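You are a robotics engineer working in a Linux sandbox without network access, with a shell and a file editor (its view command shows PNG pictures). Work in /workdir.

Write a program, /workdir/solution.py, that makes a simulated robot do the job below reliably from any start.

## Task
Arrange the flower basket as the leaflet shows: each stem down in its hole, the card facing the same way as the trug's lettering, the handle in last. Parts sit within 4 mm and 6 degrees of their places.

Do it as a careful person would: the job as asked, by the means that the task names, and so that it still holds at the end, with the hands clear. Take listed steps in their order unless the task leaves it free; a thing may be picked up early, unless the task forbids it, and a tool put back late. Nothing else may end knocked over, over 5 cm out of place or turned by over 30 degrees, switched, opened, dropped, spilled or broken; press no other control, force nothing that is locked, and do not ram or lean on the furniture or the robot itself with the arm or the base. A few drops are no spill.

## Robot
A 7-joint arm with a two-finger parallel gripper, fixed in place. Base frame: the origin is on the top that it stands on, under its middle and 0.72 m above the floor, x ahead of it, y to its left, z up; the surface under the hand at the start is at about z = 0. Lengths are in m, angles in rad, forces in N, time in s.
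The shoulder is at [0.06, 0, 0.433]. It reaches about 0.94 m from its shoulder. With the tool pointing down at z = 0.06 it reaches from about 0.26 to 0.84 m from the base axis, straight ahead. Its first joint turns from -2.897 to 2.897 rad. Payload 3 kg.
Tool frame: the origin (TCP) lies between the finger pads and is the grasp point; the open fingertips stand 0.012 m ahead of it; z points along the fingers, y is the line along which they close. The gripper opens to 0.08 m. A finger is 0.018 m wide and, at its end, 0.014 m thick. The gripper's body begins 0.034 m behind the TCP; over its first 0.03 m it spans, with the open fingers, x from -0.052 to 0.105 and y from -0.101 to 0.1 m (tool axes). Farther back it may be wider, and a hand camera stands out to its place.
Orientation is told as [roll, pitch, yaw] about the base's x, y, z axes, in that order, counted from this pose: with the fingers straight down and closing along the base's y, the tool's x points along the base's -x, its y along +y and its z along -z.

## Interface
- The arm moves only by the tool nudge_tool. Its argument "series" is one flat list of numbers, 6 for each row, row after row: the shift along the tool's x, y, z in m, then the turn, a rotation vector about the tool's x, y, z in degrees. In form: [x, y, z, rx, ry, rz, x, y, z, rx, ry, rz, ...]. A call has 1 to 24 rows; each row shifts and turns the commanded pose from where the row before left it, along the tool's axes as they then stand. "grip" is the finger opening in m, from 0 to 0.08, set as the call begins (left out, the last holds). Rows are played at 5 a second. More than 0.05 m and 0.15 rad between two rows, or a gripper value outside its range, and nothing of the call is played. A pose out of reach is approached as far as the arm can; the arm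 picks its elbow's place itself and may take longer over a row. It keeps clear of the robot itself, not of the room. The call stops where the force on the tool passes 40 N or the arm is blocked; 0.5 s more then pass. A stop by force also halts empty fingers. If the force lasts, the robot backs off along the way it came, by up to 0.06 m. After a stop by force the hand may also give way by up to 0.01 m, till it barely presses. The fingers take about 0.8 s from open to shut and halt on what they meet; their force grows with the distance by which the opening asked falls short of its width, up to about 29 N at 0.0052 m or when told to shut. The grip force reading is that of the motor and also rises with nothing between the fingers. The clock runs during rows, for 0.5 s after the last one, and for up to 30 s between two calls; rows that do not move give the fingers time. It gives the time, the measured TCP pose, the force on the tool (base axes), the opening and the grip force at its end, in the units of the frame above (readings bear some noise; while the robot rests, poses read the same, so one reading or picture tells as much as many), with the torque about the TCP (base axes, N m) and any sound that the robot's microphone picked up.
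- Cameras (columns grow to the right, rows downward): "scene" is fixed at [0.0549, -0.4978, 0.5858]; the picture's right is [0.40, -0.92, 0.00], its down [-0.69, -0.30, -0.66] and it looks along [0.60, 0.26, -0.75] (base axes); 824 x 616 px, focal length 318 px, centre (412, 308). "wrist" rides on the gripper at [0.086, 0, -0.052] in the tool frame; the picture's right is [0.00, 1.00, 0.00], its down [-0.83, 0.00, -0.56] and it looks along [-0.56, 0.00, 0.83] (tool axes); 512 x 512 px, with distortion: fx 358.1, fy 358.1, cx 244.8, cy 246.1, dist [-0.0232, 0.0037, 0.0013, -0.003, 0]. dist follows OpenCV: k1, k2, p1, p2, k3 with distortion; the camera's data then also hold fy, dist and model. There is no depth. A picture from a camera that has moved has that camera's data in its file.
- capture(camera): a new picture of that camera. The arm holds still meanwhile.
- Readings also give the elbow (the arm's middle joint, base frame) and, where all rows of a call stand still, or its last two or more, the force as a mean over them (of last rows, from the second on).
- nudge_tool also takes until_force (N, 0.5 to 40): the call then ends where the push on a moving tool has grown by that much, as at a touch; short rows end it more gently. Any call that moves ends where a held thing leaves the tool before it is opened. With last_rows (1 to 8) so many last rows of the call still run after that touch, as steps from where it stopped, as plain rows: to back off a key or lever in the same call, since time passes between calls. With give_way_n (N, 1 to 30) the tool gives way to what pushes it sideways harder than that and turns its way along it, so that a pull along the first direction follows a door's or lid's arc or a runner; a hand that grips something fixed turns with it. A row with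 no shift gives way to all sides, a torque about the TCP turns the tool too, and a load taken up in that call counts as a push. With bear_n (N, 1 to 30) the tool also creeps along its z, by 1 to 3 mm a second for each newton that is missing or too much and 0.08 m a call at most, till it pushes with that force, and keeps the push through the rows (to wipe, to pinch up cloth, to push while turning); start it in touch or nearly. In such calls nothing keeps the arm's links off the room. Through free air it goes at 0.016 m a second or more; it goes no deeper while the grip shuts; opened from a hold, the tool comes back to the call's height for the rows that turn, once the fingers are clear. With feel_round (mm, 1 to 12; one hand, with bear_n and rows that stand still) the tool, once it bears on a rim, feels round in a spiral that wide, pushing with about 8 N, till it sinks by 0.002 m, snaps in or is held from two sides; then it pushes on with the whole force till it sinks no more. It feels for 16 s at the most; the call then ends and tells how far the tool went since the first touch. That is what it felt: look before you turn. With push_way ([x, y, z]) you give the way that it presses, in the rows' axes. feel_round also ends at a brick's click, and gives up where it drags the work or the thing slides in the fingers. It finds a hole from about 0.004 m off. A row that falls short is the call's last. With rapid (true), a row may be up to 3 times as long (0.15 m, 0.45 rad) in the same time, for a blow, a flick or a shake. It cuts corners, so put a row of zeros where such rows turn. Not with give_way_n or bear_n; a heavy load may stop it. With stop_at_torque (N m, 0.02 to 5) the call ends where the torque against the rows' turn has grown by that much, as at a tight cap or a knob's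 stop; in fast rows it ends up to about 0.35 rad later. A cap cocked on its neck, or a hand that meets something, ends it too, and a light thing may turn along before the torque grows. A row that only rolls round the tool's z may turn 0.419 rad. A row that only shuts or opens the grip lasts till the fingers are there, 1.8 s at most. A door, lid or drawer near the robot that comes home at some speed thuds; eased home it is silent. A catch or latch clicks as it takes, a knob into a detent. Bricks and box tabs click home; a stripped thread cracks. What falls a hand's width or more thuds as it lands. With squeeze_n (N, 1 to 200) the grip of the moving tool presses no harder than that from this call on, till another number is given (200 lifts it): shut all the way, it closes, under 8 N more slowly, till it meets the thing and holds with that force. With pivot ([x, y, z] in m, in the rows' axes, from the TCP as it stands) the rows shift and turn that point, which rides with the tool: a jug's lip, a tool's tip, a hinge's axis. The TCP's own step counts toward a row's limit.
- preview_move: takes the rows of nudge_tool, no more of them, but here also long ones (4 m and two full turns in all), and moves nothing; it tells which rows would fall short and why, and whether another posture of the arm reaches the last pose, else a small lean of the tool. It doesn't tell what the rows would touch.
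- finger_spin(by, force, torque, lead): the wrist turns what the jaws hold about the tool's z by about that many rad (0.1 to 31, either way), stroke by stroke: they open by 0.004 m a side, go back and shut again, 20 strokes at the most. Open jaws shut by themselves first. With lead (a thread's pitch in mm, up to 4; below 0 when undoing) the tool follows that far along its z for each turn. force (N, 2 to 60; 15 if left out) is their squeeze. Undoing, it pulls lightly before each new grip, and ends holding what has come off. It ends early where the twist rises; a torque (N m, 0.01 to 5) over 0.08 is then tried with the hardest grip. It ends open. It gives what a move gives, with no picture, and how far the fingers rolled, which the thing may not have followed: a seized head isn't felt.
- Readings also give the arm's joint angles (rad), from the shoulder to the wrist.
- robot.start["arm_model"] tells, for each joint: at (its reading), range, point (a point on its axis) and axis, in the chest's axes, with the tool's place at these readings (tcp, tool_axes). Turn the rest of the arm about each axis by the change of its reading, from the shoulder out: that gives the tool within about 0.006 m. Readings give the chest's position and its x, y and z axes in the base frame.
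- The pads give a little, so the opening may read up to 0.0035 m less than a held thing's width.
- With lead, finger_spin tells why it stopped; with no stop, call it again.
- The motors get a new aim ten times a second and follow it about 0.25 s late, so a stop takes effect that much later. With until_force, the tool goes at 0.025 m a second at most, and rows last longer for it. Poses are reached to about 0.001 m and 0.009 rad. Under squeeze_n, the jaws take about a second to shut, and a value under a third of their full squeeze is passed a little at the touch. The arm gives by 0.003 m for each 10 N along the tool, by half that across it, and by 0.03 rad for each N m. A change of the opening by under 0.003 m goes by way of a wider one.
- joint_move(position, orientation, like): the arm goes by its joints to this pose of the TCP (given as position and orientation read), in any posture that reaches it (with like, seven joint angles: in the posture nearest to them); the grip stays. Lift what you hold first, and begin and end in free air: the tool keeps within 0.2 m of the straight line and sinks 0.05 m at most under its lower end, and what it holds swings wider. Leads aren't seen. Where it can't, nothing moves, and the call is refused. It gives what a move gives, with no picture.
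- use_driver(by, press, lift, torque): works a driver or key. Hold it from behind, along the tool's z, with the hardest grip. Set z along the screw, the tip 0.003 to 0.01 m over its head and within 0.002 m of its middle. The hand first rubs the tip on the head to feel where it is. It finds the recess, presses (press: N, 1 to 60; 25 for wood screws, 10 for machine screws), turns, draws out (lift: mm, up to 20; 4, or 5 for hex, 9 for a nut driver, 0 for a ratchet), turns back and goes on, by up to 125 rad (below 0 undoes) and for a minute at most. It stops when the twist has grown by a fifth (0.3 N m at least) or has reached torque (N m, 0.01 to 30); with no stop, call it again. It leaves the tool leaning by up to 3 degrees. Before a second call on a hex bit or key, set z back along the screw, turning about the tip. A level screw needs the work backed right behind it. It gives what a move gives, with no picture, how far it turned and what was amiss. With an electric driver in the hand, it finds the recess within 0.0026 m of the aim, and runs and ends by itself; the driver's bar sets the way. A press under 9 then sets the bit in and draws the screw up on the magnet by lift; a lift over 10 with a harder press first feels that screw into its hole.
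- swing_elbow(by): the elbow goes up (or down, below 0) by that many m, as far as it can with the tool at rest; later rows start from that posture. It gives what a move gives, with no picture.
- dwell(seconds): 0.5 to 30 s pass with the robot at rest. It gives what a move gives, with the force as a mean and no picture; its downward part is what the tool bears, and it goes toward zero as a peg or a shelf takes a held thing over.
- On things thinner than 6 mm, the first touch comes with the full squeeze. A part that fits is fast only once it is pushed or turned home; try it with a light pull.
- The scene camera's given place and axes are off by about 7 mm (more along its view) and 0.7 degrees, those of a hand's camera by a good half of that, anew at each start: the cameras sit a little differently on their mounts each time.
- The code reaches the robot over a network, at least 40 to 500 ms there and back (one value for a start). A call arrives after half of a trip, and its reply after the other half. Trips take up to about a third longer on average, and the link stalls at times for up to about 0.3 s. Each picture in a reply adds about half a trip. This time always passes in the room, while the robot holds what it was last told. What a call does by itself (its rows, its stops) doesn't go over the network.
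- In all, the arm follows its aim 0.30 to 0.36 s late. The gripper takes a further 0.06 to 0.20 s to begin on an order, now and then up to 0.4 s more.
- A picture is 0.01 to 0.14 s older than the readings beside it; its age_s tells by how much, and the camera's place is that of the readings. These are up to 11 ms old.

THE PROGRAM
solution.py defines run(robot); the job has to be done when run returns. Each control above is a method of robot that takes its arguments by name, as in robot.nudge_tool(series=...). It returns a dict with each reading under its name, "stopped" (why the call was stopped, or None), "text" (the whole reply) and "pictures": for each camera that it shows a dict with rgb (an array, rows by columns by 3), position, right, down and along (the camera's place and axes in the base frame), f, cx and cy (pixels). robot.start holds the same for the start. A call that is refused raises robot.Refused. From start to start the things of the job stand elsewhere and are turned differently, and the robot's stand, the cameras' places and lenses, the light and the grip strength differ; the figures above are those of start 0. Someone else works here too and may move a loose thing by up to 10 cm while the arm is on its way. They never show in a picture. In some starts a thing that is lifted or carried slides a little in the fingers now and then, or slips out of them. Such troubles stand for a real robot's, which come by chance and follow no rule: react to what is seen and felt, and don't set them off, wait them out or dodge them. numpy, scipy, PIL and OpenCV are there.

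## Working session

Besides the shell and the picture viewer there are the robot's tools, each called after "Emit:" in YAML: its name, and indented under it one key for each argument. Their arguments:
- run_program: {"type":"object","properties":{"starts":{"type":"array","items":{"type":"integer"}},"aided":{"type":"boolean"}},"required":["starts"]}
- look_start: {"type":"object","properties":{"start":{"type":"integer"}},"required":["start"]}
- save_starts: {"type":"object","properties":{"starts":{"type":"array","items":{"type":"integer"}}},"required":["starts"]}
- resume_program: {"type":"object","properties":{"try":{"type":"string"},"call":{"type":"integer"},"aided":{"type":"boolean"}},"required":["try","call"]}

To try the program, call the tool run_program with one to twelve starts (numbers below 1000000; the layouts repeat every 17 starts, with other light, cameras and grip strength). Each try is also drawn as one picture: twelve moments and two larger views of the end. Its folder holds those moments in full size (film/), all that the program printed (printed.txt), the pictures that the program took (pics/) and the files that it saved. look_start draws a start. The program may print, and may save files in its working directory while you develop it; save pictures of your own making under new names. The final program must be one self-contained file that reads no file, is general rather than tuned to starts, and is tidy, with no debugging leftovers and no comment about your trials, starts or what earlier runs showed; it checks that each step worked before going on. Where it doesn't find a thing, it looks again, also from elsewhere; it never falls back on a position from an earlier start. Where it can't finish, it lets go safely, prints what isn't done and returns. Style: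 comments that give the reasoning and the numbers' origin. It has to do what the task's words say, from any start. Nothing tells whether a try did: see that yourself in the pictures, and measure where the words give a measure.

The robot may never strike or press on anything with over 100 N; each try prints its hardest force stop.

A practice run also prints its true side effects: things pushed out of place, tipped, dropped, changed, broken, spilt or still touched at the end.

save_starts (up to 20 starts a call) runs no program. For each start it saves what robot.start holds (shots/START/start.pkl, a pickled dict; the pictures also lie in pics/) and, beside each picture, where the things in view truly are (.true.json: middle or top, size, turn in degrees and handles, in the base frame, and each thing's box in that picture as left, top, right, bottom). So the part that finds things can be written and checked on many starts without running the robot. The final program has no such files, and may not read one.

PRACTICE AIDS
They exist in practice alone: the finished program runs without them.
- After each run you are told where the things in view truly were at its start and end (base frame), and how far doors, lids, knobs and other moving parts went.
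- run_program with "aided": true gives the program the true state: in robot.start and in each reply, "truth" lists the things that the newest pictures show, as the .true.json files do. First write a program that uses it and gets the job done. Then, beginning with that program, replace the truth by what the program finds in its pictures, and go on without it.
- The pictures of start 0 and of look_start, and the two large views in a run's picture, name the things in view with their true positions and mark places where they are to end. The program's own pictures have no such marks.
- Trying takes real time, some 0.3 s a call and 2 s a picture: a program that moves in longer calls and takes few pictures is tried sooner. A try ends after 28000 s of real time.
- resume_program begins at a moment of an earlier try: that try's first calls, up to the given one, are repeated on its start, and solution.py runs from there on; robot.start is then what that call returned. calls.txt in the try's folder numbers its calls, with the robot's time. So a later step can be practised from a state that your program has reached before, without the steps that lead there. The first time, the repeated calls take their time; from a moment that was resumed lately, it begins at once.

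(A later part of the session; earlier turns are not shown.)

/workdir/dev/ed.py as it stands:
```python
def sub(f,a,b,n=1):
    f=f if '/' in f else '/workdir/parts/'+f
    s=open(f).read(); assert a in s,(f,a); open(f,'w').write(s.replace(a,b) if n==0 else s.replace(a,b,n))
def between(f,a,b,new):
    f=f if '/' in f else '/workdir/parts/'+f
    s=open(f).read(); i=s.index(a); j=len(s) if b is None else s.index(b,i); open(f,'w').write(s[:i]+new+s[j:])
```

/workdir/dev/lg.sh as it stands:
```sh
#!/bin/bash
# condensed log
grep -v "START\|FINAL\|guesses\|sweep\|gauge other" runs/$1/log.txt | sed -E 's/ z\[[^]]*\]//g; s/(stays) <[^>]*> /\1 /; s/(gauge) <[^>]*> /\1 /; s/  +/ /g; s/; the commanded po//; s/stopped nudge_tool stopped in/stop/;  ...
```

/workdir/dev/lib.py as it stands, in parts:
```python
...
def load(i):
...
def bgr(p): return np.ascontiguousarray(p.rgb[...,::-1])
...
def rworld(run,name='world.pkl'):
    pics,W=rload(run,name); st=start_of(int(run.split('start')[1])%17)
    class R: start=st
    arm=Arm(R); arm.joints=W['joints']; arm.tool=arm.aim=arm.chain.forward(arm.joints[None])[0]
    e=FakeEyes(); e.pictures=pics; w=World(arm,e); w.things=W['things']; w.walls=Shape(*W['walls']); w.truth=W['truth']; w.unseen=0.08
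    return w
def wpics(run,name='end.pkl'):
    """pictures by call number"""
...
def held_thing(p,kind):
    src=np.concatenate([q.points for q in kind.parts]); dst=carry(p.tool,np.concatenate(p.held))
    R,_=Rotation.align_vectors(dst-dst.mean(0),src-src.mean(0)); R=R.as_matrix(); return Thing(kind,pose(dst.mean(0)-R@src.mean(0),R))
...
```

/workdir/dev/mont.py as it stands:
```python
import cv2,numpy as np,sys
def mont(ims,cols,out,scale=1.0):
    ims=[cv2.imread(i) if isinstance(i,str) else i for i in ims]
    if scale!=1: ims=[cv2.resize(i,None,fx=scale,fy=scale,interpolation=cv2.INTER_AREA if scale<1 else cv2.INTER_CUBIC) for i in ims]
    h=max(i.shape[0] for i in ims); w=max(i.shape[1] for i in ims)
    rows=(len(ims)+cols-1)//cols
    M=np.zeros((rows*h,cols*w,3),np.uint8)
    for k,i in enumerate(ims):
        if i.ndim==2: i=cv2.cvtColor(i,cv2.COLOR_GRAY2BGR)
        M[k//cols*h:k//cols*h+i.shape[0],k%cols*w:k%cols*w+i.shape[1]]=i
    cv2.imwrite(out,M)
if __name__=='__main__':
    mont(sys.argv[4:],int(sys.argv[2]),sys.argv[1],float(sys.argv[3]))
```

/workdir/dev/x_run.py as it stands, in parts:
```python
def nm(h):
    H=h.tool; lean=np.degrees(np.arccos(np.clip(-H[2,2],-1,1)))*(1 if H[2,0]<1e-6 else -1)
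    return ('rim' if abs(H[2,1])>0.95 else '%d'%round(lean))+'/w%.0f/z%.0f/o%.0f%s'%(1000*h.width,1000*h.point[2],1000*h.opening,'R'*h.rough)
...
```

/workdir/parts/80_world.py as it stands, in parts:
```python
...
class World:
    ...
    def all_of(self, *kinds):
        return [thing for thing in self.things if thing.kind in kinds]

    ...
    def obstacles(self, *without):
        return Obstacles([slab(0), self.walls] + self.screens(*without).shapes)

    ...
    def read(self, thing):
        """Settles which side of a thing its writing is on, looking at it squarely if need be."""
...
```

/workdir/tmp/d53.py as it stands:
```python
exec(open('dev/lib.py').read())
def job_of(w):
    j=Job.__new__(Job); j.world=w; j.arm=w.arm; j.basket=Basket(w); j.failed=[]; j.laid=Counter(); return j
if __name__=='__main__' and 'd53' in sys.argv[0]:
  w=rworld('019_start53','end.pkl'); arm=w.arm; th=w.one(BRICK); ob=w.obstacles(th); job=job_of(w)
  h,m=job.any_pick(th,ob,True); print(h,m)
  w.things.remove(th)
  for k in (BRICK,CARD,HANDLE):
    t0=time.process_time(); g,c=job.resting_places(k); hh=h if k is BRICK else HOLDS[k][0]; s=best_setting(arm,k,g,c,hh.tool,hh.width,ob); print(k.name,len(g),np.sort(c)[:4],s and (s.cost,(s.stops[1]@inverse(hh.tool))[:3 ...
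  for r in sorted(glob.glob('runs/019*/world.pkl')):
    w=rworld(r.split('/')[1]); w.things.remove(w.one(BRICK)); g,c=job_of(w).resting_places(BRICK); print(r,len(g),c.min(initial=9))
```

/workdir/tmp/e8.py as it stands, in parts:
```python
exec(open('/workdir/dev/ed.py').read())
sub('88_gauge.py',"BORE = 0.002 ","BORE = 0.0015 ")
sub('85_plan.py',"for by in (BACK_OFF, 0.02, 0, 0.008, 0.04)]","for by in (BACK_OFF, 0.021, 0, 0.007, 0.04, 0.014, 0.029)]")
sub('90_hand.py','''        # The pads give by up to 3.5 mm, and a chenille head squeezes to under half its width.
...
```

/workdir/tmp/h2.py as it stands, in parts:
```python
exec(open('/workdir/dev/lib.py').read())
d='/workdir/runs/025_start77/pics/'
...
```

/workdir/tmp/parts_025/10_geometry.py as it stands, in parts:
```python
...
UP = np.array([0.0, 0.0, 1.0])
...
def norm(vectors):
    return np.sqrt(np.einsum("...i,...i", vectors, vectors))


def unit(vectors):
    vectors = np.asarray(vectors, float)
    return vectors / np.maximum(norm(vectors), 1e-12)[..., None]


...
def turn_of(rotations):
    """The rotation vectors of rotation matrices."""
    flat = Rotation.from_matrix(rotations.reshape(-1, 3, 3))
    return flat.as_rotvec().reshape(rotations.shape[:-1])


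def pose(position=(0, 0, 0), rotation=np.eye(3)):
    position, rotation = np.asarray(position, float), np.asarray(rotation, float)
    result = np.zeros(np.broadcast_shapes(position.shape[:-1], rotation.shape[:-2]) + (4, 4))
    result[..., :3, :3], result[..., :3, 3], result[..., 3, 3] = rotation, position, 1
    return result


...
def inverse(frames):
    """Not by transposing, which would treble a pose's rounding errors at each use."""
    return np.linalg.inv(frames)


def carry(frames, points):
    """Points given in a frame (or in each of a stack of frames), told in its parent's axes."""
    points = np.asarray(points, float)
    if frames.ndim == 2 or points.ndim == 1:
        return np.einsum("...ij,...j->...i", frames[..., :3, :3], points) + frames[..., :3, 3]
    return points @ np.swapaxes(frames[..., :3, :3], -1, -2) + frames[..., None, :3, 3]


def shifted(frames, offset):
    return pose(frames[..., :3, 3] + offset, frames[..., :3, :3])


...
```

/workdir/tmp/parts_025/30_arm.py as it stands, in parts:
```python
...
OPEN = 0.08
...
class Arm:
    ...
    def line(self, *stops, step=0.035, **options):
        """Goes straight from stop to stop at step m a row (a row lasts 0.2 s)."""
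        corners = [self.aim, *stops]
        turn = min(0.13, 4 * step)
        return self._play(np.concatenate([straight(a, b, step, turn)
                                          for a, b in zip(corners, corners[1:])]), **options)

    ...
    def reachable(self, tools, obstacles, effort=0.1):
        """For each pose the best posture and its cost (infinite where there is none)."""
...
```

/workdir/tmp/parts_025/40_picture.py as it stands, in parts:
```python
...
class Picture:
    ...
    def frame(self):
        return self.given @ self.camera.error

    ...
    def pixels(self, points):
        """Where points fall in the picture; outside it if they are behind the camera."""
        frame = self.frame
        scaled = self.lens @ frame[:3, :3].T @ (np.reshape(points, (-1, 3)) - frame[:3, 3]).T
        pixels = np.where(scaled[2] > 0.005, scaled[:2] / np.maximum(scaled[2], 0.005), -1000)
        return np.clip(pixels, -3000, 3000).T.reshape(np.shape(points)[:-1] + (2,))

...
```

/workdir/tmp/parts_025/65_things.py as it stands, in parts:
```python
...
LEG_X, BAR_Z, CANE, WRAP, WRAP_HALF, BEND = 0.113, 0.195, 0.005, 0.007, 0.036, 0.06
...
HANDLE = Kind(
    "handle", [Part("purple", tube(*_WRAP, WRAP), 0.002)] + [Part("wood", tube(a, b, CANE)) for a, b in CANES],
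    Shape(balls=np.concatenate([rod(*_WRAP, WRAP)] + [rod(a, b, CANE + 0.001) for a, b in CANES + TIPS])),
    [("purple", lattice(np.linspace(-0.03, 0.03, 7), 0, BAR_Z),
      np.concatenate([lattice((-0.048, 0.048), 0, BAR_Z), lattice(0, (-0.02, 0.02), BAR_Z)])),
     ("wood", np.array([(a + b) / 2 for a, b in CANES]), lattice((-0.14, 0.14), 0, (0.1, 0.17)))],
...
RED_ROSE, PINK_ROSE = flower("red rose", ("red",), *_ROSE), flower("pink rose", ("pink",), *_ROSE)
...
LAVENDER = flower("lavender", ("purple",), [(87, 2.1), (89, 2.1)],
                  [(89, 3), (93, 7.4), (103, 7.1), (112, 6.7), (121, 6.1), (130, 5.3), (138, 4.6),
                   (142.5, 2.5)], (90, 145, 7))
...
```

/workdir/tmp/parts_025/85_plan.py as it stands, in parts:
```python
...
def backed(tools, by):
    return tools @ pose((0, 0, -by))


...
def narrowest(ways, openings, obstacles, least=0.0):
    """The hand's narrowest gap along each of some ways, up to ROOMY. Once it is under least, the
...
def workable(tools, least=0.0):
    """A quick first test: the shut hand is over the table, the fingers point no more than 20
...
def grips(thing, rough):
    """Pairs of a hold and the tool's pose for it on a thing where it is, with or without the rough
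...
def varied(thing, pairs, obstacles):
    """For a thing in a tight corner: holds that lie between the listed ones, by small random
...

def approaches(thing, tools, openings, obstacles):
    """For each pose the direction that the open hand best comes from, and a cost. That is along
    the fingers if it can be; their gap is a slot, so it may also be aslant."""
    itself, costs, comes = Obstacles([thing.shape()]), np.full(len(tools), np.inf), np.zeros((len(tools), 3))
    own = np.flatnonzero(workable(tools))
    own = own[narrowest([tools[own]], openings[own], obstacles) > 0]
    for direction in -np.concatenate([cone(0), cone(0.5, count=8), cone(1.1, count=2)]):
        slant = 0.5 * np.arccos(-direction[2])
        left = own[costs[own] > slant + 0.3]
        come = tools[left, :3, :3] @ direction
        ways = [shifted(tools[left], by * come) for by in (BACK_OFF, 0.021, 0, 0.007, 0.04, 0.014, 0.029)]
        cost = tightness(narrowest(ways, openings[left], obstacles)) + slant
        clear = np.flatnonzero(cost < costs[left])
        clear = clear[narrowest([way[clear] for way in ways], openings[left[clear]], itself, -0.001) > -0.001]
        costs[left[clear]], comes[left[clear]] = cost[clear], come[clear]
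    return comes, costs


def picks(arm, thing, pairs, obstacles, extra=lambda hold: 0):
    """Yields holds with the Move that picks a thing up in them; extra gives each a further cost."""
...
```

View /workdir/tmp/v1.png

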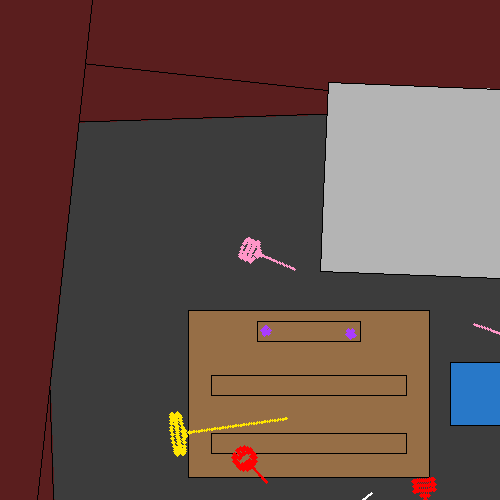

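```bash
cd /workdir; export OMP_NUM_THREADS=1; cat > tmp/h4.py <<'E'
exec(open('tmp/d53.py').read())
w=rworld('025_start83'); arm=w.arm; job=job_of(w)
th=max(w.all_of(PINK_ROSE),key=lambda t:norm(t.anchor)); lav=w.all_of(LAVENDER)
R=Rotation.random(60000,random_state=0).as_matrix(); R=R[R[:,2,2]<-0.3]
ax=unit(th.frame[:3,2]*(1,1,0))
for z,op in((0.063,0.042),(0.034,0.02),(0.014,0.02)):
  for depth in (0.0,0.008):
    T=backed(pose(carry(th.frame,z*UP),R),depth); T=T[workable(T)]
    for name,wo in (('none',[]),('lav0',lav[:1]),('lav1',lav[1:]),('lav',lav)):
        ob=w.obstacles(th,*wo); g=narrowest([T],op,ob,-1) if len(T) else np.zeros(0); U=T[g>0]
        if not len(U): print(z,depth,name,len(T),0,g.max(initial=-1)); continue
        j,c=arm.reachable(U,ob,0); o=np.argsort(c)[:3]
        print(z,depth,name,len(T),len(U),np.isfinite(c).sum(),[(round(float(c[i]),1),'skew %.0f'%np.degrees(np.arcsin(U[i,:3,1]@ax)),'ytilt %.0f'%np.degrees(np.arcsin(U[i,2,1])),'tilt %.0f'%np.degrees(np.arccos(-U[i,2,2]))) for i in o])
E
python3 -W ignore tmp/h4.py
```

```text
0.063 0.0 none 16 0 -0.027147729491838697
0.063 0.0 lav0 16 0 -0.027147729491838697
0.063 0.0 lav1 16 0 -0.02121389888761266
0.063 0.0 lav 16 0 -0.02121389888761266
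0.063 0.008 none 714 0 -0.003784521576133533
0.063 0.008 lav0 714 0 -0.0006667595351750361
0.063 0.008 lav1 714 0 -0.003784521576133533
0.063 0.008 lav 714 0 -0.0006667595351750361
0.034 0.0 none 0 0 -1.0
0.034 0.0 lav0 0 0 -1.0
0.034 0.0 lav1 0 0 -1.0
0.034 0.0 lav 0 0 -1.0
0.034 0.008 none 102 0 -0.016384078045030896
0.034 0.008 lav0 102 0 -0.016384078045030896
0.034 0.008 lav1 102 0 -0.005267398895658615
0.034 0.008 lav 102 0 -0.005267398895658615
0.014 0.0 none 0 0 -1.0
0.014 0.0 lav0 0 0 -1.0
0.014 0.0 lav1 0 0 -1.0
0.014 0.0 lav 0 0 -1.0
0.014 0.008 none 0 0 -1.0
0.014 0.008 lav0 0 0 -1.0
0.014 0.008 lav1 0 0 -1.0
0.014 0.008 lav 0 0 -1.0
```

```bash
cd /workdir; export OMP_NUM_THREADS=1; cat > tmp/e.py <<'E'
exec(open('/workdir/dev/ed.py').read())
sub('85_plan.py','''def approaches(''','''def off_centre(pairs):
    """For a thing that lies on the table: rough holds with the hand to one side and wider open. As
    the fingers shut, one of them sweeps the thing to the middle; it must not pass over it."""
    found = []
    for (hold, tool), aside in itertools.product(pairs, (-0.02, -0.01, 0.01, 0.02)):
        if hold.opening + 2 * abs(aside) <= OPEN and abs(aside * tool[2, 1]) < 0.003:
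            own = hold._replace(opening=round(hold.opening + 2 * abs(aside), 3), cost=hold.cost + 30 * abs(aside))
            found.append((own, shifted(tool, aside * tool[:3, 1] * (1, 1, 0))))
    return found


def approaches(''')
E
python3 tmp/e.py; cat > tmp/h3.py <<'E'
exec(open('tmp/d53.py').read())
exec(open('/workdir/dev/x_run.py').read().split('def _key')[0])
w=rworld('025_start83'); arm=w.arm; job=job_of(w)
th=max(w.all_of(PINK_ROSE),key=lambda t:norm(t.anchor))
lav=w.all_of(LAVENDER)
for name,wo in (('none',[]),('lav0',lav[:1]),('lav',lav)):
    ob=w.obstacles(th,*wo); pairs=grips(th,True)
    for nme,P in (('off',off_centre(pairs)),('var(off)',varied(th,off_centre(pairs),ob)),('off(var)',off_centre(varied(th,pairs,ob)))):
        t0=time.process_time(); tools=np.array([t for _,t in P]); g=narrowest([tools],[h.opening for h,_ in P],ob,-1)
        f=next(picks(arm,th,P,ob),None); print(name,nme,len(P),(g>0).sum(),g.max(),f and (nm(f[0]),f[1].cost,f[1].joints,f[1].stops[1][:3,2]),time.process_time()-t0)
E
python3 -W ignore tmp/h3.py
```

```text
none off 470 0 -0.0071028455149155355 None 0.058793839999999875
none var(off) 2400 2 0.002923228570652362 None 0.39998207600000013
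none off(var) 4920 2 0.0029624270581607923 None 0.813215332
lav0 off 470 0 -0.0071028455149155355 None 0.07557853200000064
lav0 var(off) 2400 3 0.002923228570652362 None 0.326925707
lav0 off(var) 4934 2 0.0029624270581607923 None 0.5273904510000005
lav off 470 0 -0.0012434034875219262 None 0.035810557000000465
lav var(off) 2400 42 0.005 ('-98/w26/z59/o57R', np.float64(4.670588820151552), array([ 1.177 ,  1.2211, -0.1149,  1.1323, -0.5928,  0.5233, -1.2977]), array([ 0.4763,  0.1366, -0.8686])) 0.27586154900000004
lav off(var) 4996 35 0.0048360651581726265 ('-97/w26/z59/o57R', np.float64(4.695746318752627), array([ 1.1541,  1.2203, -0.0916,  1.1299, -0.5489,  0.5175, -1.3614]), array([ 0.4421,  0.1457, -0.8851])) 0.3813023959999997
```

```bash
cd /workdir; export OMP_NUM_THREADS=1; cat > tmp/h4.py <<'E'
exec(open('tmp/d53.py').read())
w=rworld('025_start83'); arm=w.arm; job=job_of(w)
th=max(w.all_of(PINK_ROSE),key=lambda t:norm(t.anchor)); lav=w.all_of(LAVENDER)
R=Rotation.random(100000,random_state=0).as_matrix(); R=R[R[:,2,2]<-0.3]
ax=unit(th.frame[:3,2]*(1,1,0)); rng=np.random.default_rng(0)
for z,wd,top in((0.063,0.03,0.012),(0.034,0.004,0.006)):
  for aside in (0,0.01,-0.01,0.02,-0.02,0.03,-0.03):
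    op=wd+0.01+2*abs(aside)
    if op>0.0801: continue
    T=backed(pose(carry(th.frame,z*UP),R),0.008); T=shifted(T,aside*T[:,:3,1]*(1,1,0))
    low=T[:,2,3]+0.012*T[:,2,2]-0.009*abs(T[:,2,0])-(op/2+0.0145)*abs(T[:,2,1])
    T=shifted(T,(0.003-low)[:,None]*UP)
    hi=T[:,2,3]+0.012*T[:,2,2]-0.005*abs(T[:,2,0])+wd/2*abs(T[:,2,1])
    T=T[(hi<top)]; T=T[workable(T)]
    for name,wo in (('none',[]),('lav',lav)):
        ob=w.obstacles(th,*wo); g=narrowest([T],op,ob,-1) if len(T) else np.zeros(0); U=T[g>0]
        if not len(U): print(z,aside,name,len(T),0,g.max(initial=-1)); continue
        j,c=arm.reachable(U,ob,0); o=np.argsort(c+2*abs(U[:,:3,1]@ax))[:2]
        print(z,aside,name,len(T),len(U),np.isfinite(c).sum(),[(round(float(c[i]),1),'skew %.0f'%np.degrees(np.arcsin(U[i,:3,1]@ax)),'ytilt %.0f'%np.degrees(np.arcsin(U[i,2,1])),'tilt %.0f'%np.degrees(np.arccos(-U[i,2,2]))) for i in o])
E
python3 -W ignore tmp/h4.py; sed -n 60,160p parts/20_clearance.py | grep -n "def hand_boxes" -A16
```

```text
0.063 0 none 343 0 -0.022925670271588434
0.063 0 lav 343 0 -0.006361855069024581
0.063 0.01 none 283 0 -0.02102472446950162
0.063 0.01 lav 283 0 -0.007879320187572352
0.063 -0.01 none 279 0 -0.0213736581133182
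0.063 -0.01 lav 279 0 -0.0024548204274797685
0.063 0.02 none 249 0 -0.020332376004160678
0.063 0.02 lav 249 0 -0.008982950400662066
0.063 -0.02 none 245 0 -0.015673689873341515
0.063 -0.02 lav 245 0 -0.003441951987536122
0.034 0 none 215 0 -0.015316001508758465
0.034 0 lav 215 1 1 [(0.8, 'skew -67', 'ytilt -3', 'tilt 24')]
0.034 0.01 none 177 0 -0.016984015762288873
0.034 0.01 lav 177 0 -0.002904559548227513
0.034 -0.01 none 163 0 -0.016436445416259052
0.034 -0.01 lav 163 0 -0.010317944670256528
0.034 0.02 none 143 0 -0.01733413292076442
0.034 0.02 lav 143 0 -0.002945207652387551
0.034 -0.02 none 118 0 -0.014747590274578986
0.034 -0.02 lav 118 0 -0.005174441496266934
0.034 0.03 none 122 0 -0.014517156155517966
0.034 0.03 lav 122 0 -0.009639287079769385
0.034 -0.03 none 105 0 -0.016156974200676803
0.034 -0.03 lav 105 0 -0.0025052388638918052
4:def hand_boxes(opening, fingers=True, body=True):
5-    """Middles, half sizes and the room to leave, for the hand at a finger opening."""
6-    parts = list(HAND_PARTS) if body else []
7-    if fingers:
8-        parts += [((-half, side * opening / 2, low), (half, side * (opening / 2 + thick), high),
9-                   FINGER_ROOM) for side in (-1, 1) for half, thick, low, high in FINGER_PARTS]
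10-    low, high, room = (np.array(column, float) for column in zip(*parts))
11-    return (low + high) / 2, np.abs(high - low) / 2, room
12-
13-
14-def outside(offsets, halves):
15-    """Signed distance from boxes, of points told from their middles along their axes."""
16-    excess = np.abs(offsets) - halves
17-    return norm(np.maximum(excess, 0)) + np.minimum(excess.max(-1), 0)
18-
19-
20-def boxes_apart(frames, halves, middles, own_halves):
```

```bash
cd /workdir; export OMP_NUM_THREADS=1; cat dev/fin.py | head -40; ls runs/025_start73; tail -c 1500 runs/025_start73/printed.txt; python3 - <<'E'
import pickle
W=pickle.load(open('runs/025_start73/end.pkl','rb'))
for t in W['truth'][:4]: print(t)
E
```

```text
import sys,re,glob,numpy as np
for d in sorted(glob.glob('/workdir/runs/%s_start*'%sys.argv[1]),key=lambda d:int(d.split('start')[1])):
    L=open(d+'/log.txt').read().split('\n'); out=d.split('start')[1]+':'; names=[]
    for l in L:
        if 'FINAL' in l:
            n=re.search(r'<([a-z ]+?) \[',l).group(1); names.append(n); m=re.search(r'err\[(.*?)\] dtilt(-?\d+)',l)
            if not m: out+=' FALSE '+n; continue
            e=np.array(m.group(1).split(),float)
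            if (np.linalg.norm(e)>2.2 or abs(int(m.group(2)))>3) and n!='leaflet' or np.linalg.norm(e)>12: out+=' %s%s/%s'%(n,np.round(e).astype(int),m.group(2))
        if ' cpu ' in l: out+=' '+l
    for n,c in dict(trug=1,brick=1,card=1,handle=1,sunflower=1,daisy=2,lavender=2,**{'red rose':2,'pink rose':2}).items():
        if names.count(n)!=c: out+=' MISSING '+n
    print(out)
calls.txt
end.pkl
film
film.png
log.txt
pics
printed.txt
solution.py
world.pkl
Trying again: the trug is no longer where it was.
undone 0 cpu 112 calls 568
{'name': 'blue wooden trug', 'centre': [0.12, 0.366, 0.025], 'size': [0.251, 0.075, 0.05], 'yaw': 175.0, 'tilt': 0, 'foot_top_z': [0.0, 0.05]}
{'name': 'green foam brick', 'centre': [0.119, 0.366, 0.041], 'size': [0.2, 0.054, 0.058], 'yaw': -6.0, 'tilt': 0, 'foot_top_z': [0.012, 0.07]}
{'name': 'red chenille rose', 'centre': [0.2, 0.373, 0.078], 'size': [0.03, 0.03, 0.072], 'yaw': -105.0, 'tilt': 2, 'foot_top_z': [0.041, 0.115]}
{'name': 'red chenille rose', 'centre': [0.04, 0.389, 0.078], 'size': [0.03, 0.03, 0.072], 'yaw': 43.0, 'tilt': 3, 'foot_top_z': [0.041, 0.115]}
```

```bash
cd /workdir; export OMP_NUM_THREADS=1; cat > dev/acc.py <<'E'
import pickle,glob,sys,numpy as np
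from collections import defaultdict
D=defaultdict(list)
for d in sorted(glob.glob('/workdir/runs/%s_start*/end.pkl'%sys.argv[1])):
    if 'undone 0' not in open(d[:-7]+'printed.txt').read(): continue
    T=pickle.load(open(d,'rb'))['truth']
    g=lambda n:[t for t in T if n in t['name']]
    tr=g('trug')[0]; br=g('brick')[0]; a=np.radians(tr['yaw']); R=np.array([[np.cos(a),np.sin(a)],[-np.sin(a),np.cos(a)]])
    for n,c in (('brick',1),('card',1),('red',2),('pink',2),('daisy',2),('sunfl',1),('laven',2),('cane',1)):
        for t in g(n)[:c]:
            o=R@np.subtract(t['centre'],(tr if n in('brick','cane') else br)['centre'])[:2]
            if n not in('brick','cane'): o-=(np.round(o[0]/0.04)*0.04,np.sign(o[1])*0.016)
            D[n].append((1000*np.hypot(*o),t['tilt'],(t['yaw']-tr['yaw']+90)%180-90,1000*t['centre'][2]))
for n,v in D.items():
    v=np.array(v); print(n,len(v),'off',np.round(np.percentile(v[:,0],(10,50,90,100)),1),'tilt',np.bincount(v[:,1].astype(int)),'z',v[:,3].min(),v[:,3].max(),'yaw' , np.abs(v[:,2]).max() if n in('card','cane','brick') else '')
E
python3 dev/acc.py '0[12][579]'
```

```text
brick 18 off [1.  1.4 2.2 2.2] tilt [18] z 41.0 41.0 yaw 1.0
card 18 off [1.4 2.1 2.4 2.6] tilt [0 2 5 7 4] z 79.0 79.0 yaw 4.0
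red 36 off [  0.8   1.7  36.4 238.9] tilt [ 4  0  5 18  5  0  0  0  0  0  0  0  0  0  0  0  0  0  0  0  0  0  0  0
  0  0  0  0  0  0  0  0  0  0  0  0  0  0  0  0  0  0  0  0  0  0  0  0
  0  0  0  0  0  0  0  0  0  0  0  0  0  0  0  0  0  0  0  0  0  0  0  0
  0  0  0  0  0  0  0  0  0  0  0  0  0  0  0  0  0  0  4] z 15.0 78.0 yaw 
pink 36 off [  0.7   1.5   9.9 173.7] tilt [ 3  0  4 19  6  0  0  0  0  0  0  0  0  0  0  0  0  0  0  0  0  0  0  0
  0  0  0  0  0  0  0  0  0  0  0  0  0  0  0  0  0  0  0  0  0  0  0  0
  0  0  0  0  0  0  0  0  0  0  0  0  0  0  0  0  0  0  0  0  0  0  0  0
  0  0  0  0  0  0  0  0  0  0  0  0  0  0  0  0  0  0  4] z 15.0 78.0 yaw 
daisy 36 off [  1.7   2.4  22.  449.2] tilt [ 0  1  2 22  7  0  0  0  0  0  0  0  0  0  0  0  0  0  0  0  0  0  0  0
  0  0  0  0  0  0  0  0  0  0  0  0  0  0  0  0  0  0  0  0  0  0  0  0
  0  0  0  0  0  0  0  0  0  0  0  0  0  0  0  0  0  0  0  0  0  0  0  0
  0  0  0  2  0  0  0  1  0  0  0  0  1] z 12.0 96.0 yaw 
sunfl 18 off [  2.5   3.   29.5 514.3] tilt [ 0  1  0 14  1  0  0  0  0  0  0  0  0  0  0  0  0  0  0  0  0  0  0  0
  0  0  0  0  0  0  0  0  0  0  0  0  0  0  0  0  0  0  0  0  0  0  0  0
  0  0  0  0  0  0  0  0  0  0  0  0  0  0  0  0  0  0  0  0  0  0  0  0
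  0  0  0  0  0  0  0  1  0  0  1] z 15.0 113.0 yaw 
laven 36 off [  2.4   3.2  32.3 407.6] tilt [ 0  5  7 24] z 81.0 115.0 yaw 
cane 18 off [  0.7   1.4  93.6 338.6] tilt [12  4  2] z 109.0 123.0 yaw 64.0
```

```bash
cd /workdir; export OMP_NUM_THREADS=1; cat > tmp/h5.py <<'E'
exec(open('/workdir/dev/lib.py').read())
for d in sorted(glob.glob('/workdir/runs/0[12][579]_start*/end.pkl')):
    if 'undone 0' not in open(d[:-7]+'printed.txt').read() or '015' in d: continue
    W=pickle.load(open(d,'rb')); T=W['truth']; F=dict(W['things'])
    g=lambda n:[t for t in T if n in t['name']][0]
    tr=g('trug'); c=g('card'); h=g('cane'); rel=inverse(F['trug'])@F['card']; rh=inverse(F['trug'])@F['handle']
    print(d[14:26],'card true yaw',(c['yaw']-tr['yaw']+180)%360-180,'tilt',c['tilt'],'est',np.round(np.degrees(turn_of(rel[:3,:3])),1),' handle off',np.round(1000*np.subtract(h['centre'],tr['centre'])[:2]),h['tilt'],'est tilt %.1f'%np.degrees(np.arccos(rh[2,2])))
E
python3 tmp/h5.py; dev/lg.sh 025_start81 175 | grep "card" | head -20
```

```text
017_start42/ card true yaw 0.0 tilt 3 est [ 1.2 -0.3 -0.2]  handle off [0. 0.] 0 est tilt 0.4
017_start48/ card true yaw -2.0 tilt 4 est [ 2.9  0.  -1.7]  handle off [-2. -2.] 1 est tilt 0.8
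017_start50/ card true yaw -1.0 tilt 2 est [ 2.2  0.9 -2.4]  handle off [0. 0.] 0 est tilt 0.2
019_start56/ card true yaw 4.0 tilt 3 est [2.3 1.3 2.6]  handle off [ 0. -2.] 1 est tilt 0.9
019_start58/ card true yaw -1.0 tilt 2 est [ 1.5  0.1 -0.5]  handle off [ 0. -1.] 0 est tilt 0.2
019_start59/ card true yaw -1.0 tilt 4 est [ 3.3 -0.  -0.3]  handle off [0. 1.] 0 est tilt 0.2
019_start72/ card true yaw 0.0 tilt 4 est [ 3.1  0.2 -0.6]  handle off [ 0. -1.] 0 est tilt 0.7
025_start73/ card true yaw 1.0 tilt 3 est [ 2.1  2.7 -0.1]  handle off [1. 1.] 0 est tilt 0.8
025_start75/ card true yaw 2.0 tilt 4 est [2.4 0.2 2.1]  handle off [-3.  0.] 2 est tilt 2.2
025_start76/ card true yaw 0.0 tilt 3 est [ 2.6 -1.5  0.5]  handle off [1. 0.] 0 est tilt 0.1
025_start78/ card true yaw -1.0 tilt 2 est [ 2.3 -0.3 -0.7]  handle off [3. 0.] 1 est tilt 1.5
025_start79/ card true yaw 2.0 tilt 3 est [ 1.3  1.9 -0.9]  handle off [ 2. -2.] 1 est tilt 1.1
025_start80/ card true yaw 2.0 tilt 1 est [1.8 0.  2.3]  handle off [-1. -1.] 0 est tilt 0.3
025_start81/ card true yaw -3.0 tilt 2 est [ 2.4 -0.5 -2.4]  handle off [1. 0.] 0 est tilt 1.2
025_start82/ card true yaw -2.0 tilt 3 est [ 3.   0.  -1.3]  handle off [-1.  0.] 0 est tilt 0.5
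025_start84/ card true yaw 1.0 tilt 3 est [ 3.   0.4 -0.1]  handle off [-3.  0.] 2 est tilt 1.8
[50|92|11] settle <card [ 0.409 -0.189 0.045] err[-0.9 0.2 -0. ] dtilt-1 dyaw-1.2> 2 0.838 0.805 [0.57 0.57 0.06 0.88 0.88]
[50|92|11] front <card [ 0.409 -0.189 0.045] err[-0.9 0.2 -0. ] dtilt-1 dyaw-1.2> 4.5
[108|233|37] PLAN card in hole 3 of the front row 0.684 <card [ 0.409 -0.189 0.045] err[-0.9 0.2 -0. ] dtilt-1 dyaw-1.2> 9/w40/z66/o58
[113|250|39] stays <card [ 0.409 -0.189 0.045] err[-1.4 0.3 -0.2] dtilt-1 dyaw-0.1> 1 0.873 0.806 0.00131
[115|256|39] reached <card [ 0.409 -0.189 0.045] err[-1.4 0.3 -0.2] dtilt-1 dyaw-0.1> [-0.5 0.5 -0.6] [-0.1 0. 0.1]
[120|267|42] gauge <card [0.34 0.193 0.15 ] err[-0.1 -0.7 0.1] dtilt0 dyaw-0.3> [-0.3 -0.2 -0.5] [ 0.4 -1.2 0.2] 0.0393
[127|277|42] above <card [0.314 0.169 0.112] err[ 0.1 -0.4 0.3] dtilt0 dyaw-0.2>
[129|284|42] felt <card [0.312 0.169 0.079] err[ 0.4 -0.2 0.3] dtilt0 dyaw-0.2> [-0.7 -1.5] depth 27.7 of 0.028 [-0.8 -1. 1.5] False True
[136|295|43] stays <card [0.312 0.169 0.079] err[ 0. -0.2 -0.1] dtilt-0 dyaw-1.3> 2 0.969 0.808 0.00128
[136|295|43] front <card [0.312 0.169 0.079] err[ 0. -0.2 -0.1] dtilt-0 dyaw-1.3> 1.5
[496|1018|91] stays <card [0.313 0.169 0.079] err[-0.6 2.2 -0.1] dtilt-1 dyaw-0.9> 2 0.428 0.784 0.00221
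[522|1066|96] stays <card [0.314 0.169 0.079] err[ 0.1 0.8 -0.1] dtilt-1 dyaw-1.5> 2 0.809 0.793 0.00268
[522|1066|96] front <card [0.314 0.169 0.079] err[ 0.1 0.8 -0.1] dtilt-1 dyaw-1.5> 1.5
[568|1149|107] stays <card [0.314 0.169 0.079] err[ 1.7 1.6 -0.2] dtilt-0 dyaw2.8> 3 0.183 0.777 0.00221
[680|1346|126] stays <card [0.311 0.168 0.079] err[-0.7 0.6 -0.1] dtilt0 dyaw0.5> 2 0.862 0.772 0.0035
[680|1346|126] front <card [0.311 0.168 0.079] err[-0.7 0.6 -0.1] dtilt0 dyaw0.5> 1.5
```

```bash
cd /workdir; for k in 75 78 84 81; do echo == $k; sed 's/  */ /g' runs/025_start$k/log.txt | awk '/PLAN handle/{f=1} f' | grep "handle\|MISHAP\|stopped" | grep -v "FINAL <handle board\|stays <handle board" | cut -c1-200 | head -$((k==81?22:9)); done
```

```text
== 75
[523|1220|104] PLAN handle in the trug 0.451 <handle [ 0.397 -0.191 0.109] z[0. 0. 1.] err[-0.8 -0.2 0. ] dtilt0 dyaw0.1> -15/w14/z195/o40
[527|1232|104] stays <handle [ 0.397 -0.191 0.109] z[0. 0. 1.] err[-0.8 -0.2 0. ] dtilt0 dyaw0.1> <handle [ 0.398 -0.192 0.109] z[ 0. -0. 1.] err[-0.4 -0.7 0. ] dtilt0 dyaw-0.2> 1 0.511 1 0.00163
[529|1238|104] reached <handle [ 0.398 -0.192 0.109] z[ 0. -0. 1.] err[-0.4 -0.7 0. ] dtilt0 dyaw-0.2> [-0.2 0.6 0.2] [-0.6 0.5 0.2]
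[536|1252|105] gauge <handle [0.276 0.15 0.234] z[-0. 0. 1.] err[0.6 0.5 0. ] dtilt0 dyaw0.2> <handle [0.275 0.15 0.234] z[-0. -0. 1.] err[0. 1. 0.1] dtilt0 dyaw0.3> [ 0.1 0.7 -0.1] [-0. -0.2 -0.1] 0.
[543|1264|105] above <handle [0.393 0.149 0.155] z[-0. 0. 1.] err[-0.7 0.9 0.2] dtilt0 dyaw0.1>
[545|1271|105] felt <handle [0.392 0.149 0.123] z[-0. 0. 1.] err[0.5 0.4 0.1] dtilt0 dyaw0.2> [-0.2 1.3] depth 27.9 of 0.028 [-0.6 0.1 -0.3] False False
[552|1285|107] stays <handle [0.392 0.15 0.123] z[-0. -0. 1.] err[ 2.7 -0.4 0. ] dtilt-2 dyaw0.1> <handle [0.388 0.149 0.123] z[-0.03 0. 1. ] err[-0.6 -0.5 0.3] dtilt-0 dyaw-0.6> 2 0.61 0.972 0.00724
[558|1296|110] stays <handle [0.388 0.149 0.123] z[-0.03 0. 1. ] err[-0.6 -0.5 0.3] dtilt-0 dyaw-0.6> <handle [0.388 0.15 0.123] z[-0.04 0.01 1. ] err[-1.1 0.5 0.3] dtilt0 dyaw0.3> 2 0.563 0.977 0.003
[559|1299|110] FINAL <handle [0.388 0.15 0.123] z[-0.04 0.01 1. ] err[-1.1 0.5 0.3] dtilt0 dyaw0.3>
== 78
[469|962|94] PLAN handle in the trug 0.257 <handle [0.767 0.421 0.109] z[-0.01 -0. 1. ] err[-0.1 -0.1 0.1] dtilt0 dyaw-0.4> 15/w14/z195/o40
[472|968|95] stays <handle [0.767 0.421 0.109] z[-0.01 -0. 1. ] err[-0.1 -0.1 0.1] dtilt0 dyaw-0.4> <handle [0.767 0.422 0.109] z[-0.01 0.01 1. ] err[-0.1 1. 0.1] dtilt1 dyaw-3.2> 1 0.277 1 0.0071
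[474|974|95] reached <handle [0.767 0.421 0.109] z[-0.01 -0. 1. ] err[-0.1 -0.1 0.1] dtilt0 dyaw-0.4> [ 0.1 -0.1 -0.9] [0. 0.1 0.2]
[479|982|98] gauge <handle [0.553 0.221 0.212] z[-0. -0. 1.] err[ 0. -0.3 -0.5] dtilt0 dyaw-0.0> <handle [0.552 0.216 0.213] z[0. 0.05 1. ] err[-0.7 -5.2 1. ] dtilt3 dyaw0.3> [-0.5 0.3 -1.3] [ 0.3 3.1
[484|994|103] gauge <handle [0.552 0.221 0.212] z[0. 0. 1.] err[-0.6 -5. 1.2] dtilt-3 dyaw0.2> <handle [0.553 0.227 0.214] z[-0. -0.06 1. ] err[-0.2 1.2 3.1] dtilt1 dyaw-0.2> [-0.7 -0.1 -1.5] [-0.5 -3
[491|1006|103] above <handle [0.504 0.269 0.156] z[ 0. -0.01 1. ] err[-0.2 1.1 3.4] dtilt-1 dyaw0.2>
[493|1013|103] stopped nudge_tool stopped in row 13: the force on the tool changed by as much as was asked; the commanded po [-0.1, -0.2, 1.5]
[493|1013|103] felt <handle [0.504 0.27 0.126] z[-0. -0.01 1. ] err[1.2 0.7 3. ] dtilt0 dyaw0.1> [-2.1 1.1] depth 25 of 0.028 [-0.1 -0.2 1.5] False True
[503|1031|105] stays <handle [0.503 0.269 0.123] z[-0. -0. 1.] err[-1.7 -0.1 0. ] dtilt-1 dyaw-0.0> <handle [0.505 0.268 0.123] z[ 0.02 -0.01 1. ] err[ 0.4 -0.9 -0.1] dtilt0 dyaw-0.5> 2 0.659 0.974 0.
== 84
[540|1048|104] PLAN handle in the trug 0.468 <handle [ 0.417 -0.005 0.109] z[-0. 0. 1.] err[-2.4 0.5 0.1] dtilt-1 dyaw0.1> -30/w14/z195/o40
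[543|1054|104] stays <handle [ 0.417 -0.005 0.109] z[-0. 0. 1.] err[-2.4 0.5 0.1] dtilt-1 dyaw0.1> <handle [ 0.419 -0.006 0.109] z[0.02 0. 1. ] err[0.1 0.3 0.1] dtilt0 dyaw0.4> 1 0.782 1 0.00512
[545|1060|104] reached <handle [ 0.419 -0.006 0.109] z[0.02 0. 1. ] err[0.1 0.3 0.1] dtilt0 dyaw0.4> [ 0.5 0.2 -0.4] [-0.1 0.3 0.7]
[552|1071|105] gauge <handle [0.199 0.358 0.234] z[ 0. -0. 1.] err[ 0.1 -0.2 -0.4] dtilt-1 dyaw-179.5> <handle [0.198 0.357 0.234] z[0.01 0. 1. ] err[-0.6 -0.8 -0.1] dtilt-1 dyaw-179.6> [ 0.3 0.2 -0.2
[559|1079|105] above <handle [0.316 0.357 0.156] z[-0. 0. 1.] err[-0.5 -1.1 0.8] dtilt-1 dyaw179.7>
[561|1085|105] felt <handle [0.315 0.359 0.123] z[ 0. -0. 1.] err[-0.3 0.8 0.4] dtilt0 dyaw179.7> [-1.9 -0.7] depth 27.6 of 0.028 [0.1 0.6 0.3] False False
[569|1102|107] stays <handle [0.315 0.357 0.123] z[ 0. -0. 1.] err[ 2.3 -0. 0. ] dtilt-2 dyaw-179.6> <handle [0.312 0.357 0.123] z[-0.03 0. 1. ] err[-1. -0. -0.] dtilt-0 dyaw-179.6> 2 0.648 0.992 0.00
[583|1130|111] stays <handle [0.312 0.357 0.123] z[-0.03 0. 1. ] err[-1. -0.1 -0. ] dtilt-0 dyaw-179.6> <handle [0.312 0.357 0.123] z[-0.03 0. 1. ] err[-1.1 0.1 -0.2] dtilt-0 dyaw-179.5> 2 0.661 0.992
[584|1132|111] FINAL <handle [0.312 0.357 0.123] z[-0.03 0. 1. ] err[-1.1 0.1 -0.2] dtilt-0 dyaw-179.5>
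== 81
[522|1066|96] PLAN handle in the trug 0.704 <handle [ 0.452 -0.209 0.109] z[-0. 0. 1.] err[-0.3 0.3 0. ] dtilt0 dyaw-0.1> 15/w14/z195/o40
[527|1078|97] stays <handle [ 0.452 -0.209 0.109] z[-0. 0. 1.] err[-0.3 0.3 0. ] dtilt0 dyaw-0.1> <handle [ 0.452 -0.209 0.109] z[ 0. -0. 1.] err[0.1 0. 0.1] dtilt0 dyaw0.8> 1 0.577 1 0.00247
[529|1083|97] reached <handle [ 0.452 -0.209 0.109] z[ 0. -0. 1.] err[0.1 0. 0.1] dtilt0 dyaw0.8> [ 0.9 0.2 -0.1] [0.4 0.9 0.5]
[536|1095|100] gauge <handle [0.319 0.254 0.209] z[0. 0. 1.] err[ 0.4 0.6 -0. ] dtilt0 dyaw180.0> <handle [0.335 0.248 0.216] z[-0.15 0.06 0.99] err[15.7 -4.9 6.6] dtilt10 dyaw-179.4> [-1.1 -0.3 -5.2]
[539|1102|100] stopped nudge_tool stopped in row 5: the force on the tool changed by as much as was asked; the commanded pos [0.0, 0.1, 0.1]
[539|1102|100] felt <handle [0.322 0.183 0.159] z[-0. 0. 1.] err[ 1.3 -5.8 4.6] dtilt-3 dyaw-179.1> [1.6 1. ] depth -7.64 of 0.028 [0. 0.1 0.1] False True
[545|1108|100] above <handle [0.318 0.184 0.161] z[ 0. -0. 1.] err[ 1.9 -5.5 5.1] dtilt-3 dyaw-179.1>
[546|1110|100] stopped nudge_tool stopped in row 5: the force on the tool changed by as much as was asked; the commanded pos [-0.2, 0.9, -0.1]
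[546|1110|100] felt <handle [0.318 0.183 0.159] z[ 0.01 -0. 1. ] err[ 2. -5.5 5.4] dtilt-3 dyaw-179.1> [-3.6 -0.2] depth -8.44 of 0.028 [-0.2 0.9 -0.1] False True
[550|1118|104] gauge <handle [0.322 0.114 0.212] z[-0. 0. 1.] err[ 1.5 -4.9 5. ] dtilt-3 dyaw-179.1> <handle [0.33 0.112 0.204] z[-0.06 0.01 1. ] err[ 8.8 -7.2 -2.5] dtilt1 dyaw-179.5> [4.7 0.2 6.4] [
[553|1126|105] stopped nudge_tool stopped in row 2: the force on the tool changed by as much as was asked; the commanded pos [0.5, -0.5, -0.4]
[553|1126|105] felt <handle [0.32 0.182 0.175] z[-0. 0.01 1. ] err[ 5.6 -4.9 -3.4] dtilt-3 dyaw-179.3> [-0.3 -1.2] depth -23.6 of 0.028 [ 0.5 -0.5 -0.4] False True
[571|1158|111] gauge <handle [0.288 0.151 0.241] z[0. 0. 1.] err[ 7.1 -4.8 -2.9] dtilt-3 dyaw-180.0> <handle [0.288 0.151 0.242] z[-0. 0. 1.] err[ 6.7 -4.6 -2.1] dtilt-3 dyaw-179.6> [-1.3 0.3 -0.3] [ 
[578|1170|111] above <handle [0.32 0.183 0.156] z[ 0. -0. 1.] err[ 4.1 -2.8 -2.2] dtilt-2 dyaw-180.0>
[579|1172|111] stopped nudge_tool stopped in row 7: the force on the tool changed by as much as was asked; the commanded pos [0.4, 0.1, 0.8]
[579|1172|111] felt <handle [0.32 0.184 0.153] z[ 0. -0. 1.] err[ 4. -2.8 -1.9] dtilt-2 dyaw-180.0> [-1.6 1. ] depth -2.11 of 0.028 [0.4 0.1 0.8] False True
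[585|1179|111] above <handle [0.323 0.182 0.156] z[-0. 0. 1.] err[ 4.3 -2.9 -1.9] dtilt-2 dyaw-180.0>
[586|1182|111] stopped nudge_tool stopped in row 8: the force on the tool changed by as much as was asked; the commanded pos [0.1, -0.5, -0.1]
[586|1182|111] felt <handle [0.323 0.182 0.152] z[-0.01 0. 1. ] err[ 4.1 -2.6 -2.2] dtilt-1 dyaw-179.0> [3.1 0.5] depth -0.826 of 0.028 [ 0.1 -0.5 -0.1] False True
[589|1185|111] above <handle [0.322 0.182 0.154] z[0. 0. 1.] err[ 4.5 -3. -1.6] dtilt-2 dyaw-178.9>
[590|1186|111] stopped nudge_tool stopped in row 6: the force on the tool changed by as much as was asked; the commanded pos [0.0, 0.4, 0.0]
[590|1186|111] felt <handle [0.322 0.183 0.152] z[-0. -0. 1.] err[ 4.1 -2.5 -2.1] dtilt-2 dyaw-179.9> [1.8 0.6] depth -0.918 of 0.028 [0. 0.4 0. ] False True
```

```bash
cd /workdir; export OMP_NUM_THREADS=1; cat tmp/g1.py; cat > tmp/h6.py <<'E'
exec(open('/workdir/dev/lib.py').read())
import re
ims=[]
for run in ('025_start78','025_start81','025_start75','025_start84','025_start73','025_start80'):
    P,W=wpics(run)
    c=[int(l[1:].split('|')[0]) for l in open(f'/workdir/runs/{run}/log.txt') if 'gauge <handle' in l][0]
    p=P[c]; th=held_thing(p,HANDLE); im=bgr(p).copy()
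    for q in p.pixels(carry(th.frame,[(s*LEG_X,0,z) for s in(1,-1) for z in (0,0.028)]+[(s*WRAP_HALF,0,BAR_Z+WRAP) for s in(1,-1)])): cv2.line(im,(int(q[0])+14,int(q[1])),(int(q[0])+30,int(q[1])),(0,255,255))
    ims.append(cv2.resize(im[:,130:360],None,fx=1.45,fy=1.45,interpolation=cv2.INTER_CUBIC))
cv2.imwrite('/workdir/tmp/a.png',np.hstack(ims))
E
python3 tmp/h6.py
```

```text
exec(open('dev/lib.py').read())
K=KINDS[sys.argv[1]]; fn='tmp/g_%s.pkl'%K.name
if os.path.exists(fn) and len(sys.argv)<3: D=pickle.load(open(fn,'rb'))
else:
    D=[]
    for d in sorted(glob.glob('runs/'+sys.argv[2])):
        calls=[int(l[1:].split('|')[0]) for l in open(d+'/log.txt') if 'gauge <'+K.name in l]
        if not calls: continue
        P,W=wpics(d[5:])
        for c in calls[:2]:
            t=[t for t in P[c].truth if {'handle':'cane'}.get(K.name,K.name) in t['name']][:1]
            D.append((d[5:],c,P[c],held_thing(P[c],K).frame,t))
    pickle.dump(D,open(fn,'wb'))
N=[]
def note(*w): N.append(np.round(w[1:],2))
ims=[]; t0=time.process_time()
for r,c,p,f,t in D:
    grasp=inverse(f)@p.tool; pivot=pose((0,-0.0013,0.066) if K is CARD else grasp[:3,3],grasp[:3,:3])
    middles, halves, _ = hand_boxes(p.width, body=False)
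    fingers = Obstacles([Shape(list(zip(p.tool @ pose(middles), halves)))]); out=[]; ax=int(K is CARD)
    for k,(dx,dz,a) in enumerate([(0,0,0),(-.004,-.001,0),(0,0,0.08),(0,0.006,-0.08),(0,-0.005,0),(0,0,.2),(0.002,0.003,-.25),(0.005,-0.008,.5)]):
        f0=f@pivot@pose((dx,0,dz),spin((0,a,0)))@inverse(pivot)
        g,sure=gauge_rigid(Thing(K,f0),pivot,p,fingers)
        e=1000*(carry(g,MID[{'handle':'cane'}.get(K.name,K.name)])-t[0]['centre'])@f[:3,:3]
        out.append('%4.1f,%4.1f,%4.1f%s'%(e[ax],e[2],np.degrees(turn_of((inverse(f@pivot)@g@pivot)[:3,:3])[1]),' ?'[not sure]))
        if k==0: first=N[-1-(K is BRICK):]; ims.append(zoom(p,Thing(K,g),300))
    print(r[9:],'|'.join(out),*first)
print(time.process_time()-t0)
mont(ims,4,'tmp/v1.png')
```

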